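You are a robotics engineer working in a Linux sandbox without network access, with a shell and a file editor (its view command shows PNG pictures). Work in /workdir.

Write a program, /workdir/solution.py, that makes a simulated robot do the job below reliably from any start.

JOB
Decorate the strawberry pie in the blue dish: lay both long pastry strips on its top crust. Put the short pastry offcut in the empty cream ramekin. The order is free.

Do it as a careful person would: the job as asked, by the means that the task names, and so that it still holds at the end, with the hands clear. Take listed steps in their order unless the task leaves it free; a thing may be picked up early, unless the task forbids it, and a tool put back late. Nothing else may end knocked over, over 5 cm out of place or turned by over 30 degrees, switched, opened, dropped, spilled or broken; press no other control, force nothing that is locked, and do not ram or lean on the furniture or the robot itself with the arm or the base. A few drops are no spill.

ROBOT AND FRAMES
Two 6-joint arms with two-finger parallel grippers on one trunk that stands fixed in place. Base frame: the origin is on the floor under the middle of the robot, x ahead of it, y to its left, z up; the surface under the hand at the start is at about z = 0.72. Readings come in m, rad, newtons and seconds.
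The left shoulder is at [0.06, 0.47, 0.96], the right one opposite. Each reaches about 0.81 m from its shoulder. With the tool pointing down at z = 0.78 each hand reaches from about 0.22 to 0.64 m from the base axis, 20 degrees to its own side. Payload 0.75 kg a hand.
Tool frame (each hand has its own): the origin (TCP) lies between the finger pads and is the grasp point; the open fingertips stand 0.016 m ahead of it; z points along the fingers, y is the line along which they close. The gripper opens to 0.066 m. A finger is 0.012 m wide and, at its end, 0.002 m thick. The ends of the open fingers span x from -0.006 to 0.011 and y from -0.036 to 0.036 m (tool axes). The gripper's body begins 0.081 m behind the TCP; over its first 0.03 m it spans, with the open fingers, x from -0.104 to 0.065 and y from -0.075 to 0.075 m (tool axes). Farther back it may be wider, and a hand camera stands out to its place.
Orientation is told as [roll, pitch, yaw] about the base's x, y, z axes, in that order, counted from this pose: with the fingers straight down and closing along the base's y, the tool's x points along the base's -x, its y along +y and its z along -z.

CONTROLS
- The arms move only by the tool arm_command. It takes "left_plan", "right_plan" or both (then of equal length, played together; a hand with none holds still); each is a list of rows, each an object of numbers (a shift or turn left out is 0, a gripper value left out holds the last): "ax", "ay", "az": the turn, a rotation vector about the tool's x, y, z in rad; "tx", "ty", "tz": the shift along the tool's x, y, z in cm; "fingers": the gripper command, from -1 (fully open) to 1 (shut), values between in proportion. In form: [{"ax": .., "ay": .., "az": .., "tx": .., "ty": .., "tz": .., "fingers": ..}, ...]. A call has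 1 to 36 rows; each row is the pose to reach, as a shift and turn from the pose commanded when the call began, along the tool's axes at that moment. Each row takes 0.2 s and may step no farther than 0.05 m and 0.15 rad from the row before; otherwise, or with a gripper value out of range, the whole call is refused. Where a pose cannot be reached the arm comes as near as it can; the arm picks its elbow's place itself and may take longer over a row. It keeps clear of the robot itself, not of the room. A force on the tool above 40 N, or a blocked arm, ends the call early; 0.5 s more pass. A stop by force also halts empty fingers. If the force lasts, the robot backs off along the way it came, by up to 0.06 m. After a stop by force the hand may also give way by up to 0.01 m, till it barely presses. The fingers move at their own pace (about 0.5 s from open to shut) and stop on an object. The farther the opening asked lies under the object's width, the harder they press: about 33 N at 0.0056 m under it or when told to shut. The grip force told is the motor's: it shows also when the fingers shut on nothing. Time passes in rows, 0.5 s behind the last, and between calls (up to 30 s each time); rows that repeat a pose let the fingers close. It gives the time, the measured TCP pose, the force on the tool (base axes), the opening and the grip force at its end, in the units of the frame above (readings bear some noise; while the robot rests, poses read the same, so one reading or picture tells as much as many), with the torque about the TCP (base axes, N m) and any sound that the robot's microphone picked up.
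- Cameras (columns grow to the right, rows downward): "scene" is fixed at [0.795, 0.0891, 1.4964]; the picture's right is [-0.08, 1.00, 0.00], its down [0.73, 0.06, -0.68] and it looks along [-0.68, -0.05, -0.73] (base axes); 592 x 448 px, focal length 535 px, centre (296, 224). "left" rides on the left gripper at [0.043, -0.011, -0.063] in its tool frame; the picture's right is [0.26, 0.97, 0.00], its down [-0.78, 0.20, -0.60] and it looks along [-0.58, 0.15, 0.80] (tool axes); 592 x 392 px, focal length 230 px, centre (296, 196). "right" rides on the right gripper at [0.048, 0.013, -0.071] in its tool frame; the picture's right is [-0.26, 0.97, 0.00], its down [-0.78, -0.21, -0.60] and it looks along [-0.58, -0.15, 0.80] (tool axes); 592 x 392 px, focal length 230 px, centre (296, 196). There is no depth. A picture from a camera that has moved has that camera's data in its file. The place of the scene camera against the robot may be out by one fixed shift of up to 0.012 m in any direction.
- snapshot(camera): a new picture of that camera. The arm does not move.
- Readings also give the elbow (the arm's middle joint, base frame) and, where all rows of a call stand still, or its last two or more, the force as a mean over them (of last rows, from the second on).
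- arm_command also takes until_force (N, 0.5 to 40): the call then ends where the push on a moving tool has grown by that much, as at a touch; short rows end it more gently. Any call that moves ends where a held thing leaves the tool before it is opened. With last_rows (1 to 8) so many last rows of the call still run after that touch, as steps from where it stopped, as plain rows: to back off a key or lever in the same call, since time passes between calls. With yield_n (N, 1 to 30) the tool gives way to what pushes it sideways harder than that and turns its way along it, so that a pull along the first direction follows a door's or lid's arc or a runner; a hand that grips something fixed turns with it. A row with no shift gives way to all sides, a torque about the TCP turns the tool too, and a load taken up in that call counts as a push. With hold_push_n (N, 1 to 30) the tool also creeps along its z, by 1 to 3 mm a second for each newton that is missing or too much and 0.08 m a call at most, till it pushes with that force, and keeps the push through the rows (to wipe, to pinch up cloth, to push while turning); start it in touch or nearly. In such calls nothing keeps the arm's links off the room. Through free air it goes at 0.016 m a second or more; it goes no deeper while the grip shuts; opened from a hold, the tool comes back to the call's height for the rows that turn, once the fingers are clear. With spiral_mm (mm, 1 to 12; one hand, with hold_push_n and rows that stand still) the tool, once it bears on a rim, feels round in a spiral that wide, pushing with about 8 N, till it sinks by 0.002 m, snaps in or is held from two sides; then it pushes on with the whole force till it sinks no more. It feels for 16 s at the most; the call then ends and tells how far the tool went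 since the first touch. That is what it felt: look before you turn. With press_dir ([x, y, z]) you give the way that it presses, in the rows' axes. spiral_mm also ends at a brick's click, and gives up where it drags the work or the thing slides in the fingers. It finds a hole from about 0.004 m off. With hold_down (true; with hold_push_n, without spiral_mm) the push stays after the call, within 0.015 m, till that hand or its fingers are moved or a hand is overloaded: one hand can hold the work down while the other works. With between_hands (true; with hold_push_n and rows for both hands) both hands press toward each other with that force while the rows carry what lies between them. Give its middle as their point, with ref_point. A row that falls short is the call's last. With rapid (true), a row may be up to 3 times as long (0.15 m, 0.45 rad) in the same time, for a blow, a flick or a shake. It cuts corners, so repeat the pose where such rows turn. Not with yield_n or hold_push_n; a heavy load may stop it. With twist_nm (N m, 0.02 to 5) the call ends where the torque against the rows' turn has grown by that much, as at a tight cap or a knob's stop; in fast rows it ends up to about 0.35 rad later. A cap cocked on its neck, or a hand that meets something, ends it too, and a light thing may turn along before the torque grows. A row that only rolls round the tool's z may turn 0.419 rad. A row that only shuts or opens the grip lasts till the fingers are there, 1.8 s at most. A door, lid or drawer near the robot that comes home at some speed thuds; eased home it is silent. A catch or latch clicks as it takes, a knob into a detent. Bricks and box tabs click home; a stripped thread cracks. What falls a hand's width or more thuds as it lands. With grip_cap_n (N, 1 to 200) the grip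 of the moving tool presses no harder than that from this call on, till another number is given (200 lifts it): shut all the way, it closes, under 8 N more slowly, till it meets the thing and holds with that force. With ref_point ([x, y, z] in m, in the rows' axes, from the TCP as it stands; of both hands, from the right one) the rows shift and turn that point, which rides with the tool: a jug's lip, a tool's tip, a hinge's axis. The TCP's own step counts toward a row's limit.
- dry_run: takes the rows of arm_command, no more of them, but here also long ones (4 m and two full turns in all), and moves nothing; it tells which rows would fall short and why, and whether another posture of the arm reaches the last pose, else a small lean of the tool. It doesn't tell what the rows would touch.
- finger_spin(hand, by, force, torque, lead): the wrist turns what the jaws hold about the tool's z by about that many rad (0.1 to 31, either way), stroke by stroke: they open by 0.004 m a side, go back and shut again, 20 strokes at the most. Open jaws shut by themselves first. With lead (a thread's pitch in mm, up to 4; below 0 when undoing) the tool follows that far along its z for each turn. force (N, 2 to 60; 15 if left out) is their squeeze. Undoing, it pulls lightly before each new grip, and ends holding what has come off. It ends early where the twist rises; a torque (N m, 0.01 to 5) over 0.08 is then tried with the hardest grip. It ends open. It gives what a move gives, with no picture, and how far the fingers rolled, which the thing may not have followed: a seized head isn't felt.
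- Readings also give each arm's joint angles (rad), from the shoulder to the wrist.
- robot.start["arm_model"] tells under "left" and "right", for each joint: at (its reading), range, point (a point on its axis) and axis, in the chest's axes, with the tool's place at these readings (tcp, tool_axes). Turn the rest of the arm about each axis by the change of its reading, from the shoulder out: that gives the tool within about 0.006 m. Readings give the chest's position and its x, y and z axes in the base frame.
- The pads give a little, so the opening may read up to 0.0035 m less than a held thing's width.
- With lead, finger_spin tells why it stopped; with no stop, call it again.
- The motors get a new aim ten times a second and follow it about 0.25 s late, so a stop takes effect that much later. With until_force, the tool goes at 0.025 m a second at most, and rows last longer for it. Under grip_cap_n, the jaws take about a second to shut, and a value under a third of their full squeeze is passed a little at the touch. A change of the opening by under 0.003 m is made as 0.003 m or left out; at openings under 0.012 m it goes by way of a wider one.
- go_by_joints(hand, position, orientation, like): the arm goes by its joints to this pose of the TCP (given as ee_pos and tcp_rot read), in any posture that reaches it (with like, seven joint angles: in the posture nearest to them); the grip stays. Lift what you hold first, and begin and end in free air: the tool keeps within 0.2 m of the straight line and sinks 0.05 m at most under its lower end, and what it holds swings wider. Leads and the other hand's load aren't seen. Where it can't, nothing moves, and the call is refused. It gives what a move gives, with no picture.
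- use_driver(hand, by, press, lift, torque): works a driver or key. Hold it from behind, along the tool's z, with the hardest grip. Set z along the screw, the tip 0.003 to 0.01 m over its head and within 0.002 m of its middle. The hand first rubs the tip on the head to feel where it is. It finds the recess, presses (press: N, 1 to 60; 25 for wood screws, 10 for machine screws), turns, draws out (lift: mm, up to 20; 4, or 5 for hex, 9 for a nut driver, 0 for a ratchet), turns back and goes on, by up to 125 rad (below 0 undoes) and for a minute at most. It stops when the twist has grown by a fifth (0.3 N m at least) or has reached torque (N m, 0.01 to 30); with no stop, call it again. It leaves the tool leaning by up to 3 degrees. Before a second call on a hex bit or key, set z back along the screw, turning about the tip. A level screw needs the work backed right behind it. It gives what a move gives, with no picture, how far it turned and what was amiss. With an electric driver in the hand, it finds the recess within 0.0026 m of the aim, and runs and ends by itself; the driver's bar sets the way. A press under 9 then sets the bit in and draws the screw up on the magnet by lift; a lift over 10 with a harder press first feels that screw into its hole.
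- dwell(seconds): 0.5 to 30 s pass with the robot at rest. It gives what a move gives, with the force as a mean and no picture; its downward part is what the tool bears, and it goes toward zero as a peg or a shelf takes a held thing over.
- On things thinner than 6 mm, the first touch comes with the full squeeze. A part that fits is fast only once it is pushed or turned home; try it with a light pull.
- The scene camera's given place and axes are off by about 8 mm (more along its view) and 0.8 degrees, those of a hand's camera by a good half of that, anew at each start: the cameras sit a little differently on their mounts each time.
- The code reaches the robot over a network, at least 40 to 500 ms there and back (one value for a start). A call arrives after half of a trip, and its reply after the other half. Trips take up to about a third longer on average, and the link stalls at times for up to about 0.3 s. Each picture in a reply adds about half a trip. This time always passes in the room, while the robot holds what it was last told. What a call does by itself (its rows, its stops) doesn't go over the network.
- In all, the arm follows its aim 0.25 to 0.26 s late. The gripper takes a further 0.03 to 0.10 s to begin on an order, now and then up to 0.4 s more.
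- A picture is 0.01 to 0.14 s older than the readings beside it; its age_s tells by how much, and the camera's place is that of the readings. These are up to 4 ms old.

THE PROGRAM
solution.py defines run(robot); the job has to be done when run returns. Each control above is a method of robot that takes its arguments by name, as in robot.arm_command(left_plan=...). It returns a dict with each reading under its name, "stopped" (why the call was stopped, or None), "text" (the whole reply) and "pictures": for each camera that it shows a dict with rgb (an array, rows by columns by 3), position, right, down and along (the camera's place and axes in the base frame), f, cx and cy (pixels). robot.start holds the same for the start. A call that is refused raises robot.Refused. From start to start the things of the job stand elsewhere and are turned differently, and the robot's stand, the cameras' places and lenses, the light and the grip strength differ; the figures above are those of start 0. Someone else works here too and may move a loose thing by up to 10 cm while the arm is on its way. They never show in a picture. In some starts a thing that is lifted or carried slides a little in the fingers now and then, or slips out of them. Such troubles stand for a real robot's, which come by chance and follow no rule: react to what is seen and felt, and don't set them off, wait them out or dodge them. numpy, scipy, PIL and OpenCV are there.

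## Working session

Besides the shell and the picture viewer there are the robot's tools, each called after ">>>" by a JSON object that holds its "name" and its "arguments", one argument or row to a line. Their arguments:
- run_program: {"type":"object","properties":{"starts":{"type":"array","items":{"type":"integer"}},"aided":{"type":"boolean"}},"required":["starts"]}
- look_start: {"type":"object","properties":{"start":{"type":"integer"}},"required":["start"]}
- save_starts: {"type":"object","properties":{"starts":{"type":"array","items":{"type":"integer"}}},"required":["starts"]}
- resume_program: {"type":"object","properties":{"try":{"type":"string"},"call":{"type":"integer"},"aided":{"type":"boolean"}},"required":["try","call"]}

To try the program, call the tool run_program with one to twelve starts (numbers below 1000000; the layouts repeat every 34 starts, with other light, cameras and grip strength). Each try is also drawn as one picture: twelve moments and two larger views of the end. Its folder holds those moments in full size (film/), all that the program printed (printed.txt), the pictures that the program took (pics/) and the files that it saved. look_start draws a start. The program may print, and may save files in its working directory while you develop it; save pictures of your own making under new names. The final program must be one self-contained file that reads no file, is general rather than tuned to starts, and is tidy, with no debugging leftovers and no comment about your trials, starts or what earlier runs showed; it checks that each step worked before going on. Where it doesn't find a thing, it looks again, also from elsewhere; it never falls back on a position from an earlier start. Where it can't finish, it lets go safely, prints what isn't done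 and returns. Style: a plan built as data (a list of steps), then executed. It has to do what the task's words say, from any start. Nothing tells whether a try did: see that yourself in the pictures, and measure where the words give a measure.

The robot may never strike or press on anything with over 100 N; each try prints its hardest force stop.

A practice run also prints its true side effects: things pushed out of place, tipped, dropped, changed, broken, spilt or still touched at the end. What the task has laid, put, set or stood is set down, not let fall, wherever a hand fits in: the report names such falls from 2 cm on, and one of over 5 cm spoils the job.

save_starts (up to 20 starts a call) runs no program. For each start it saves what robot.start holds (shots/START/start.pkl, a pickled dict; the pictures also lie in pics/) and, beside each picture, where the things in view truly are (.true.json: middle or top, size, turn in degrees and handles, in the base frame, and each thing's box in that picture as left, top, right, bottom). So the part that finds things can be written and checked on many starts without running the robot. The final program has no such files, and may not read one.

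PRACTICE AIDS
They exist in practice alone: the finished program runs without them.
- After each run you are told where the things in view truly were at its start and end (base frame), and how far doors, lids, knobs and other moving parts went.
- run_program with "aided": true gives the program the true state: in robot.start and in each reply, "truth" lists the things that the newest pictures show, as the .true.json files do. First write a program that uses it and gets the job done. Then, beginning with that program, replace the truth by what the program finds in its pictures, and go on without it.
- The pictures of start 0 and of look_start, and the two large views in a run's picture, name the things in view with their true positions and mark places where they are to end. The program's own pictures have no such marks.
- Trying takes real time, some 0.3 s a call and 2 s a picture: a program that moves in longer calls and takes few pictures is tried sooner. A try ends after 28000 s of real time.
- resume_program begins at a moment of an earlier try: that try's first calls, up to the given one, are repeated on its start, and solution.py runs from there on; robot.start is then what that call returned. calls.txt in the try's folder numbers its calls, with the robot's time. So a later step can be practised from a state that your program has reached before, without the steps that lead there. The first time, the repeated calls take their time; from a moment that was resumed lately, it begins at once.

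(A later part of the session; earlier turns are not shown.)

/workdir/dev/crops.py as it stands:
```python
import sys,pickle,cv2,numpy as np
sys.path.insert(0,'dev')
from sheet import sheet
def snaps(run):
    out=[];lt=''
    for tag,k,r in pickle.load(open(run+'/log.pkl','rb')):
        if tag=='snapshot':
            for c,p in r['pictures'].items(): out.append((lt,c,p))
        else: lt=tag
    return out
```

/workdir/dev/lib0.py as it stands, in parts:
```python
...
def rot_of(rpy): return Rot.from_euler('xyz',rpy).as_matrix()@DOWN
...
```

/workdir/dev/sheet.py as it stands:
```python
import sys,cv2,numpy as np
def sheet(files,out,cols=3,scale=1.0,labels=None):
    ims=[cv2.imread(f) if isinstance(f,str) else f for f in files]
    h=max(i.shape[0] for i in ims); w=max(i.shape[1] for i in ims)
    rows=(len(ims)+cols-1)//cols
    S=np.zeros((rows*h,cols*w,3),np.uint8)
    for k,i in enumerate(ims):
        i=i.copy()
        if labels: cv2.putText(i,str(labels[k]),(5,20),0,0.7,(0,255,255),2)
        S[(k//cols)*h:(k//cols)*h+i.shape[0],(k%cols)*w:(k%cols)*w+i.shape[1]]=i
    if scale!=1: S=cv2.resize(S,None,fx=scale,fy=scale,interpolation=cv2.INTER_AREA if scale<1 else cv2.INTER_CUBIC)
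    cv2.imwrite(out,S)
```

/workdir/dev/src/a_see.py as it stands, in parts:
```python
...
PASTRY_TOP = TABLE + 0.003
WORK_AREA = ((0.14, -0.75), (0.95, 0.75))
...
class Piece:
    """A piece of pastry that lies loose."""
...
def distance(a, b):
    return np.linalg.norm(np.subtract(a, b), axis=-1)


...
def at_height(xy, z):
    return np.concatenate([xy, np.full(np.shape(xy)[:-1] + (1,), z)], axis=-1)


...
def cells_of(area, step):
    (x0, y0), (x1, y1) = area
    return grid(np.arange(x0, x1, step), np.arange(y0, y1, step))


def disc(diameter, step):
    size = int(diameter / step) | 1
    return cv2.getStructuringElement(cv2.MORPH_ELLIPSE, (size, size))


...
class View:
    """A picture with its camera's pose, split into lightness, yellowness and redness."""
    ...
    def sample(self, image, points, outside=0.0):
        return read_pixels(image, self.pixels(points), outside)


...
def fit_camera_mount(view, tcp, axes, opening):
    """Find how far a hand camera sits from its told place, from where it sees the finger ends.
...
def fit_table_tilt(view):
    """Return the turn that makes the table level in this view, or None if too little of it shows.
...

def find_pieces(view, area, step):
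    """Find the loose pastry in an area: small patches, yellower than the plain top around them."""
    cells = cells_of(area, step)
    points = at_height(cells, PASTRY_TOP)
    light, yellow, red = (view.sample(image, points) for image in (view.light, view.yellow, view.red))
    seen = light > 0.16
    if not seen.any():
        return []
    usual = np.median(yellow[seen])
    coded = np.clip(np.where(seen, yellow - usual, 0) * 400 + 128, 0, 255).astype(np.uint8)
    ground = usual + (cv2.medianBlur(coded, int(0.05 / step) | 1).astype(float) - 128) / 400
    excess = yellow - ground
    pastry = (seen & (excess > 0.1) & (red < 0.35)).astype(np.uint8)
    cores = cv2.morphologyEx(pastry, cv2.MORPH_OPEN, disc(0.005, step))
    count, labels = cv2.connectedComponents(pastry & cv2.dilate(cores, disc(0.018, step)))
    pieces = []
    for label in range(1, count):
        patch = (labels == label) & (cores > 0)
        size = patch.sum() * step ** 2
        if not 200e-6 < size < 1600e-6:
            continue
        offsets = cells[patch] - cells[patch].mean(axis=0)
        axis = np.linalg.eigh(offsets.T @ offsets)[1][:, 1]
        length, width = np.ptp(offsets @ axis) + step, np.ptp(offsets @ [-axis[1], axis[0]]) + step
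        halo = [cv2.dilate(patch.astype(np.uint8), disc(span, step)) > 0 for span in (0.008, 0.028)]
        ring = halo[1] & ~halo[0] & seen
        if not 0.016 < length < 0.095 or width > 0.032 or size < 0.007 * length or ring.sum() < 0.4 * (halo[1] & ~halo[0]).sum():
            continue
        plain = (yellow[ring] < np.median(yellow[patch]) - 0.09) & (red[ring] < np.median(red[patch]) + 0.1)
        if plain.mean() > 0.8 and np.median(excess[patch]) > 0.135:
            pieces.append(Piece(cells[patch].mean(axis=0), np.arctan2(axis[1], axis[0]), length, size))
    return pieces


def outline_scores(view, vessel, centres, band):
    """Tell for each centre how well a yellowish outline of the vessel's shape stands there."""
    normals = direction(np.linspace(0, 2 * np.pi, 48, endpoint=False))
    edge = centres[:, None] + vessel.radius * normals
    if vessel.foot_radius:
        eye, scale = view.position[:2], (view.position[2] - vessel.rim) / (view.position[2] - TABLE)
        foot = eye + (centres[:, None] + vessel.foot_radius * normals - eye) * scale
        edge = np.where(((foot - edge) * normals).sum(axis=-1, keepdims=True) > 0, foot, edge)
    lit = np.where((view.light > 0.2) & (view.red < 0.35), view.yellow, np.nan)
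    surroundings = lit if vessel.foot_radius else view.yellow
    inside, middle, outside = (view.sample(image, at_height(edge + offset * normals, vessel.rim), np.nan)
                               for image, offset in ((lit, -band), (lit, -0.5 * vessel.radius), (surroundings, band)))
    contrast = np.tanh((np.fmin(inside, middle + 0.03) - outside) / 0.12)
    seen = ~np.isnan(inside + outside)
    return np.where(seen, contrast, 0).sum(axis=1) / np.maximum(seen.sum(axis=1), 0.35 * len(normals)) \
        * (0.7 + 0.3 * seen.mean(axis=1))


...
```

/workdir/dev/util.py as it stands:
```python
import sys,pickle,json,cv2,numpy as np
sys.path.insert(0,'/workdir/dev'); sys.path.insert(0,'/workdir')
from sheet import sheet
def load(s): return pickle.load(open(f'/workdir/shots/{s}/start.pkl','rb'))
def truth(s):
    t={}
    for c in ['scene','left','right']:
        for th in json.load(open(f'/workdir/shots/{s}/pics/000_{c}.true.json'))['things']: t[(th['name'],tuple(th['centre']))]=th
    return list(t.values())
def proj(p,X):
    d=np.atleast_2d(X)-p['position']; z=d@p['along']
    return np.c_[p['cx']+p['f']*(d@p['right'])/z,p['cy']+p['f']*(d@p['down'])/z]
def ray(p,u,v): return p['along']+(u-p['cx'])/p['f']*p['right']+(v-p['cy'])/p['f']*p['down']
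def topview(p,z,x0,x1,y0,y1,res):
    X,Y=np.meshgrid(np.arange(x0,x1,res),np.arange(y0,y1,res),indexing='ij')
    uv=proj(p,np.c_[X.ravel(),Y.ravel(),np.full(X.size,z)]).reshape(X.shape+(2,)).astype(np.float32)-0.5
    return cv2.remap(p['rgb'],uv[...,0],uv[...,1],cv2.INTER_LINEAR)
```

View /workdir/dev/view/a.png

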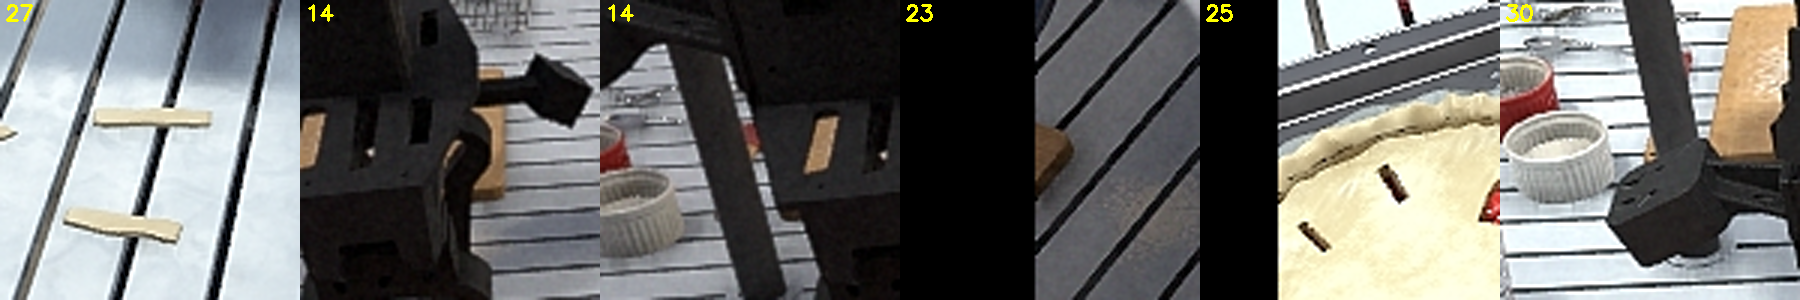

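```bash
cd /workdir && python3 - <<'E'
p='dev/src/a_see.py'; s=open(p).read()
a=s.index("def find_pieces"); b=s.index("def outline_scores")
s=s[:a]+'''def find_pieces(view, area, step):
    """Find the loose pastry in an area: small patches, yellower than the plain top around them."""
    cells = cells_of(area, step)
    points = at_height(cells, PASTRY_TOP)
    light, yellow, red = (view.sample(image, points) for image in (view.light, view.yellow, view.red))
    seen = light > 0.16
    if not seen.any():
        return []
    usual = np.median(yellow[seen])
    coded = np.clip(np.where(seen, yellow - usual, 0) * 400 + 128, 0, 255).astype(np.uint8)
    ground = usual + (cv2.medianBlur(coded, int(0.05 / step) | 1).astype(float) - 128) / 400
    excess = yellow - ground
    pastry = (seen & (excess > 0.09) & (red < 0.35)).astype(np.uint8)
    cores = cv2.morphologyEx(pastry, cv2.MORPH_OPEN, disc(0.005, step))
    count, labels = cv2.connectedComponents(pastry & cv2.dilate(cores, disc(0.018, step)))
    pieces = []
    for label in range(1, count):
        patch = (labels == label) & (cores > 0)
        size = patch.sum() * step ** 2
        if not 200e-6 < size < 1600e-6:
            continue
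        offsets = cells[patch] - cells[patch].mean(axis=0)
        axis = np.linalg.eigh(offsets.T @ offsets)[1][:, 1]
        length, width = np.ptp(offsets @ axis) + step, np.ptp(offsets @ [-axis[1], axis[0]]) + step
        if not 0.016 < length < 0.095 or width > 0.032 or size < 0.007 * length:
            continue
        halo = [cv2.dilate(patch.astype(np.uint8), disc(span, step)) > 0 for span in (0.008, 0.028)]
        ring = halo[1] & ~halo[0]
        plain = seen & (yellow < np.median(yellow[patch]) - 0.08) & (red < np.median(red[patch]) + 0.1)
        pc = Piece(cells[patch].mean(axis=0), np.arctan2(axis[1], axis[0]), length, size)
        pc.f = (seen[ring].mean(), plain[ring].mean(), plain[ring].sum()/max(1,seen[ring].sum()), np.median(excess[patch]), np.median(light[ring])/np.median(light[patch]), np.median(red[patch])-np.median(red[ring]))
        pieces.append(pc)
    return pieces


'''+s[b:]
open(p,'w').write(s)
E
cat > dev/t_feat.py <<'E'
import sys,time; sys.path.insert(0,'dev'); sys.path.insert(0,'dev/src')
from util import *
from a_see import *
from lib0 import rot_of
np.set_printoptions(precision=2,suppress=True,linewidth=170)
G=[];B=[]
for s in range(34):
    d=load(s); T=truth(s); pie=[t for t in T if t['name']=='strawberry pie'][0]['centre'][:2]
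    for cam in ['scene','left','right']:
        v=View(d['pictures'][cam])
        if cam!='scene':
            P=np.array(d[cam+'_ee_pos']);R=rot_of(d[cam+'_tcp_rot'])
            o,sc=fit_camera_mount(v,P,R,d[cam+'_gripper_width']); v.position+=R@o
            C=fit_table_tilt(v)
            if C is not None: v.position=P+C@(v.position-P); v.axes=C@v.axes
        for p in find_pieces(v,WORK_AREA,0.0015):
            if distance(pie,p.xy)<0.15: continue
            e=min(distance(t['centre'][:2],p.xy) for t in T if 'pastry' in t['name'])
            (G if e<(.05 if cam=='scene' else 0.08) else B).append((s,cam,p))
for c in (True,False):
    F=np.array([p.f for s,cam,p in G if (cam=='scene')==c]); print(len(F)); print(np.percentile(F,[0,2,10,50,100],axis=0))
for s,cam,p in B:
    if p.f[1]>0.5 and p.f[3]>0.11: print(s,cam,p.xy,p.kind,np.array(p.f))
E
python3 dev/t_feat.py
```

```text
102
[[0.95 0.95 0.99 0.13 1.04 0.04]
 [0.95 0.95 1.   0.14 1.04 0.05]
 [0.98 0.98 1.   0.16 1.05 0.08]
 [1.   1.   1.   0.17 1.07 0.11]
 [1.   1.   1.   0.2  1.17 0.12]]
146
[[ 0.23  0.    0.    0.11  0.47 -0.01]
 [ 0.55  0.55  0.85  0.13  0.75  0.03]
 [ 0.73  0.71  0.99  0.15  1.02  0.08]
 [ 1.    1.    1.    0.17  1.07  0.11]
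 [ 1.    1.    1.    0.21  1.14  0.13]]
0 right [ 0.73 -0.53] offcut [0.61 0.61 1.   0.21 1.2  0.16]
1 scene [ 0.46 -0.54] offcut [1.   0.65 0.65 0.18 1.36 0.21]
1 scene [ 0.79 -0.28] offcut [0.57 0.53 0.92 0.13 0.51 0.05]
1 right [ 0.45 -0.55] strip [1.   0.58 0.58 0.14 1.69 0.14]
1 right [ 0.52 -0.55] strip [1.   0.65 0.65 0.12 1.53 0.08]
2 scene [0.5  0.45] offcut [1.   0.63 0.63 0.12 1.21 0.04]
2 left [0.54 0.32] offcut [0.95 0.64 0.67 0.15 0.81 0.12]
2 right [ 0.44 -0.53] offcut [1.   0.65 0.65 0.18 1.69 0.22]
2 right [ 0.5  -0.53] offcut [1.   0.6  0.6  0.14 1.26 0.17]
3 right [ 0.46 -0.55] strip [0.99 0.76 0.77 0.18 1.78 0.21]
4 left [0.55 0.42] offcut [1.   0.64 0.64 0.14 0.58 0.03]
4 right [0.6 0. ] offcut [1.   1.   1.   0.14 1.14 0.07]
5 right [ 0.68 -0.52] strip [0.54 0.54 1.   0.19 0.76 0.14]
7 right [ 0.43 -0.54] offcut [1.   0.64 0.64 0.18 1.97 0.23]
7 right [ 0.48 -0.54] offcut [0.99 0.62 0.63 0.17 1.36 0.21]
7 right [ 0.53 -0.73] offcut [1.   0.84 0.84 0.12 0.74 0.06]
8 left [0.77 0.01] offcut [1.   0.77 0.77 0.12 1.61 0.07]
8 left [ 0.81 -0.18] offcut [0.91 0.74 0.82 0.13 1.52 0.06]
8 right [ 0.72 -0.15] offcut [1.   0.66 0.66 0.13 0.69 0.08]
9 right [ 0.41 -0.56] offcut [0.87 0.59 0.67 0.24 1.53 0.22]
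9 right [ 0.68 -0.61] strip [0.71 0.71 1.   0.23 1.27 0.2 ]
10 left [0.49 0.45] offcut [0.93 0.61 0.65 0.12 0.78 0.06]
10 left [0.55 0.41] offcut [1.   0.89 0.89 0.12 1.53 0.07]
11 right [ 0.42 -0.54] offcut [0.99 0.62 0.63 0.17 1.87 0.2 ]
11 right [ 0.54 -0.54] offcut [1.   0.6  0.6  0.16 1.11 0.15]
12 left [ 0.9  -0.35] strip [0.71 0.6  0.85 0.12 0.86 0.05]
12 right [ 0.44 -0.54] offcut [1.   0.73 0.73 0.18 1.98 0.22]
12 right [0.51 0.41] offcut [0.74 0.6  0.8  0.13 0.39 0.06]
12 right [ 0.94 -0.61] offcut [1.   1.   1.   0.18 1.   0.08]
14 scene [0.2  0.34] strip [1.   0.88 0.88 0.12 1.23 0.06]
14 scene [ 0.51 -0.67] strip [0.51 0.51 1.   0.17 0.63 0.07]
14 scene [ 0.66 -0.55] offcut [0.51 0.51 0.99 0.15 1.01 0.11]
14 scene [ 0.73 -0.71] offcut [1.   0.84 0.84 0.14 0.44 0.13]
14 right [ 0.45 -0.54] offcut [1.   0.62 0.62 0.15 1.68 0.21]
14 right [ 0.49 -0.54] offcut [1.   0.59 0.59 0.14 1.19 0.15]
14 right [ 0.66 -0.54] strip [0.55 0.55 1.   0.26 0.64 0.19]
14 right [ 0.91 -0.3 ] offcut [1.   0.76 0.76 0.11 1.05 0.04]
15 scene [0.5  0.46] offcut [0.96 0.62 0.64 0.12 1.36 0.04]
15 right [ 0.41 -0.54] offcut [1.   0.64 0.64 0.17 1.49 0.19]
15 right [ 0.45 -0.54] offcut [1.   0.59 0.59 0.14 1.25 0.15]
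15 right [ 0.62 -0.56] offcut [0.59 0.59 1.   0.24 1.11 0.18]
16 right [ 0.68 -0.52] strip [0.56 0.54 0.97 0.23 0.79 0.18]
18 scene [0.19 0.45] offcut [ 0.75  0.54  0.72  0.11  0.73 -0.  ]
18 left [0.49 0.49] offcut [1.   0.79 0.79 0.12 1.19 0.04]
18 left [0.55 0.42] offcut [1.   0.63 0.63 0.11 0.77 0.06]
19 right [ 0.57 -0.69] offcut [0.89 0.59 0.66 0.12 1.2  0.08]
19 right [ 0.71 -0.56] strip [0.6  0.6  1.   0.25 0.95 0.2 ]
20 left [0.59 0.24] strip [0.96 0.84 0.88 0.12 1.41 0.07]
20 right [ 0.43 -0.55] offcut [1.   0.65 0.65 0.17 1.79 0.21]
20 right [ 0.55 -0.55] offcut [1.   0.6  0.6  0.15 1.31 0.18]
21 right [ 0.43 -0.55] offcut [1.   0.64 0.64 0.17 1.7  0.21]
21 right [ 0.7  -0.57] offcut [0.59 0.59 1.   0.22 1.07 0.17]
22 scene [ 0.41 -0.45] offcut [1.   0.62 0.62 0.15 1.83 0.18]
22 scene [ 0.55 -0.44] offcut [1.   0.68 0.68 0.17 1.55 0.19]
22 right [ 0.48 -0.45] strip [1.   0.81 0.81 0.19 1.46 0.22]
23 scene [ 0.42 -0.55] strip [0.55 0.55 1.   0.3  0.83 0.26]
23 scene [ 0.74 -0.29] offcut [0.56 0.55 0.99 0.13 0.42 0.05]
23 right [ 0.44 -0.56] offcut [0.86 0.56 0.66 0.25 1.62 0.21]
23 right [ 0.54 -0.55] offcut [0.88 0.6  0.68 0.17 1.36 0.19]
23 right [ 0.71 -0.57] strip [0.59 0.59 1.   0.26 0.79 0.19]
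24 left [0.58 0.28] strip [0.67 0.53 0.78 0.15 2.01 0.05]
24 right [ 0.42 -0.55] offcut [0.84 0.54 0.64 0.25 1.76 0.22]
25 scene [ 0.5  -0.73] offcut [1.   0.56 0.56 0.12 1.43 0.12]
25 scene [0.57 0.47] offcut [1.   0.89 0.89 0.14 1.76 0.07]
25 scene [ 0.7  -0.43] offcut [1.   0.62 0.62 0.14 1.29 0.17]
25 scene [ 0.72 -0.73] offcut [1.   0.59 0.59 0.12 1.08 0.1 ]
25 right [ 0.44 -0.73] offcut [1.   0.59 0.59 0.15 1.1  0.14]
26 scene [ 0.45 -0.43] offcut [1.   0.63 0.63 0.16 2.02 0.18]
26 scene [ 0.46 -0.72] offcut [1.   0.62 0.62 0.14 1.05 0.18]
26 scene [ 0.66 -0.43] offcut [1.   0.63 0.63 0.15 1.19 0.2 ]
26 scene [ 0.67 -0.72] offcut [1.   0.63 0.63 0.14 1.17 0.15]
26 left [0.56 0.59] strip [0.91 0.59 0.65 0.11 0.96 0.05]
26 right [ 0.42 -0.44] offcut [1.   0.61 0.61 0.16 1.91 0.22]
26 right [ 0.54 -0.44] offcut [1.   0.61 0.61 0.16 1.55 0.21]
27 right [ 0.45 -0.56] offcut [1.   0.61 0.61 0.15 1.58 0.2 ]
27 right [ 0.48 -0.55] offcut [1.   0.6  0.6  0.15 1.41 0.17]
27 right [0.52 0.4 ] offcut [0.96 0.8  0.83 0.13 1.24 0.05]
27 right [ 0.92 -0.32] offcut [1.   0.9  0.9  0.11 0.91 0.03]
28 right [ 0.47 -0.54] strip [1.   0.72 0.72 0.15 1.77 0.22]
28 right [ 0.55 -0.73] offcut [0.75 0.75 0.99 0.14 0.56 0.05]
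28 right [ 0.92 -0.31] strip [1.   0.88 0.88 0.11 0.96 0.05]
29 scene [ 0.46 -0.52] offcut [0.92 0.61 0.66 0.19 1.46 0.2 ]
29 right [ 0.45 -0.53] strip [0.97 0.72 0.75 0.18 1.88 0.22]
29 right [ 0.65 -0.54] strip [0.58 0.58 1.   0.24 1.   0.2 ]
30 scene [ 0.69 -0.51] offcut [1.   1.   1.   0.16 0.53 0.12]
30 right [ 0.47 -0.55] offcut [1.   0.66 0.66 0.17 1.62 0.22]
30 right [ 0.53 -0.54] offcut [1.   0.62 0.62 0.16 1.12 0.19]
31 right [ 0.45 -0.49] offcut [1.   0.63 0.63 0.15 1.95 0.2 ]
32 right [ 0.44 -0.49] offcut [1.   0.64 0.64 0.16 1.86 0.2 ]
32 right [ 0.53 -0.48] offcut [1.   0.6  0.6  0.14 1.15 0.15]
33 left [0.52 0.33] offcut [1.   0.62 0.62 0.14 0.95 0.1 ]
33 right [ 0.66 -0.56] strip [0.56 0.56 1.   0.28 0.89 0.21]
```

```bash
cd /workdir && python3 - <<'E'
import sys; sys.path.insert(0,'dev'); sys.path.insert(0,'dev/src')
from util import *
from crops import snaps
S=snaps('runs/005_start1'); print([t for t,c,p in S])
ims=[p['rgb'][100:392,146:446,::-1] for t,c,p in S[9:18]]
sheet(ims,'dev/view/a.png',5,1.2,[t for t,c,p in S[9:18]])
ss=[4,6,13,17,18,10]
sheet([load(s)['pictures']['scene']['rgb'][...,::-1] for s in ss],'dev/view/b.png',3,0.9,ss)
E
```

```text
['dn5', 'shut', 'lift', 'lift', 'pie', 'pie', 'pie', 'open', 'lift', 'dn9', 'shut', 'lift', 'lift', 'pie', 'pie', 'pie', 'open', 'lift']
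```

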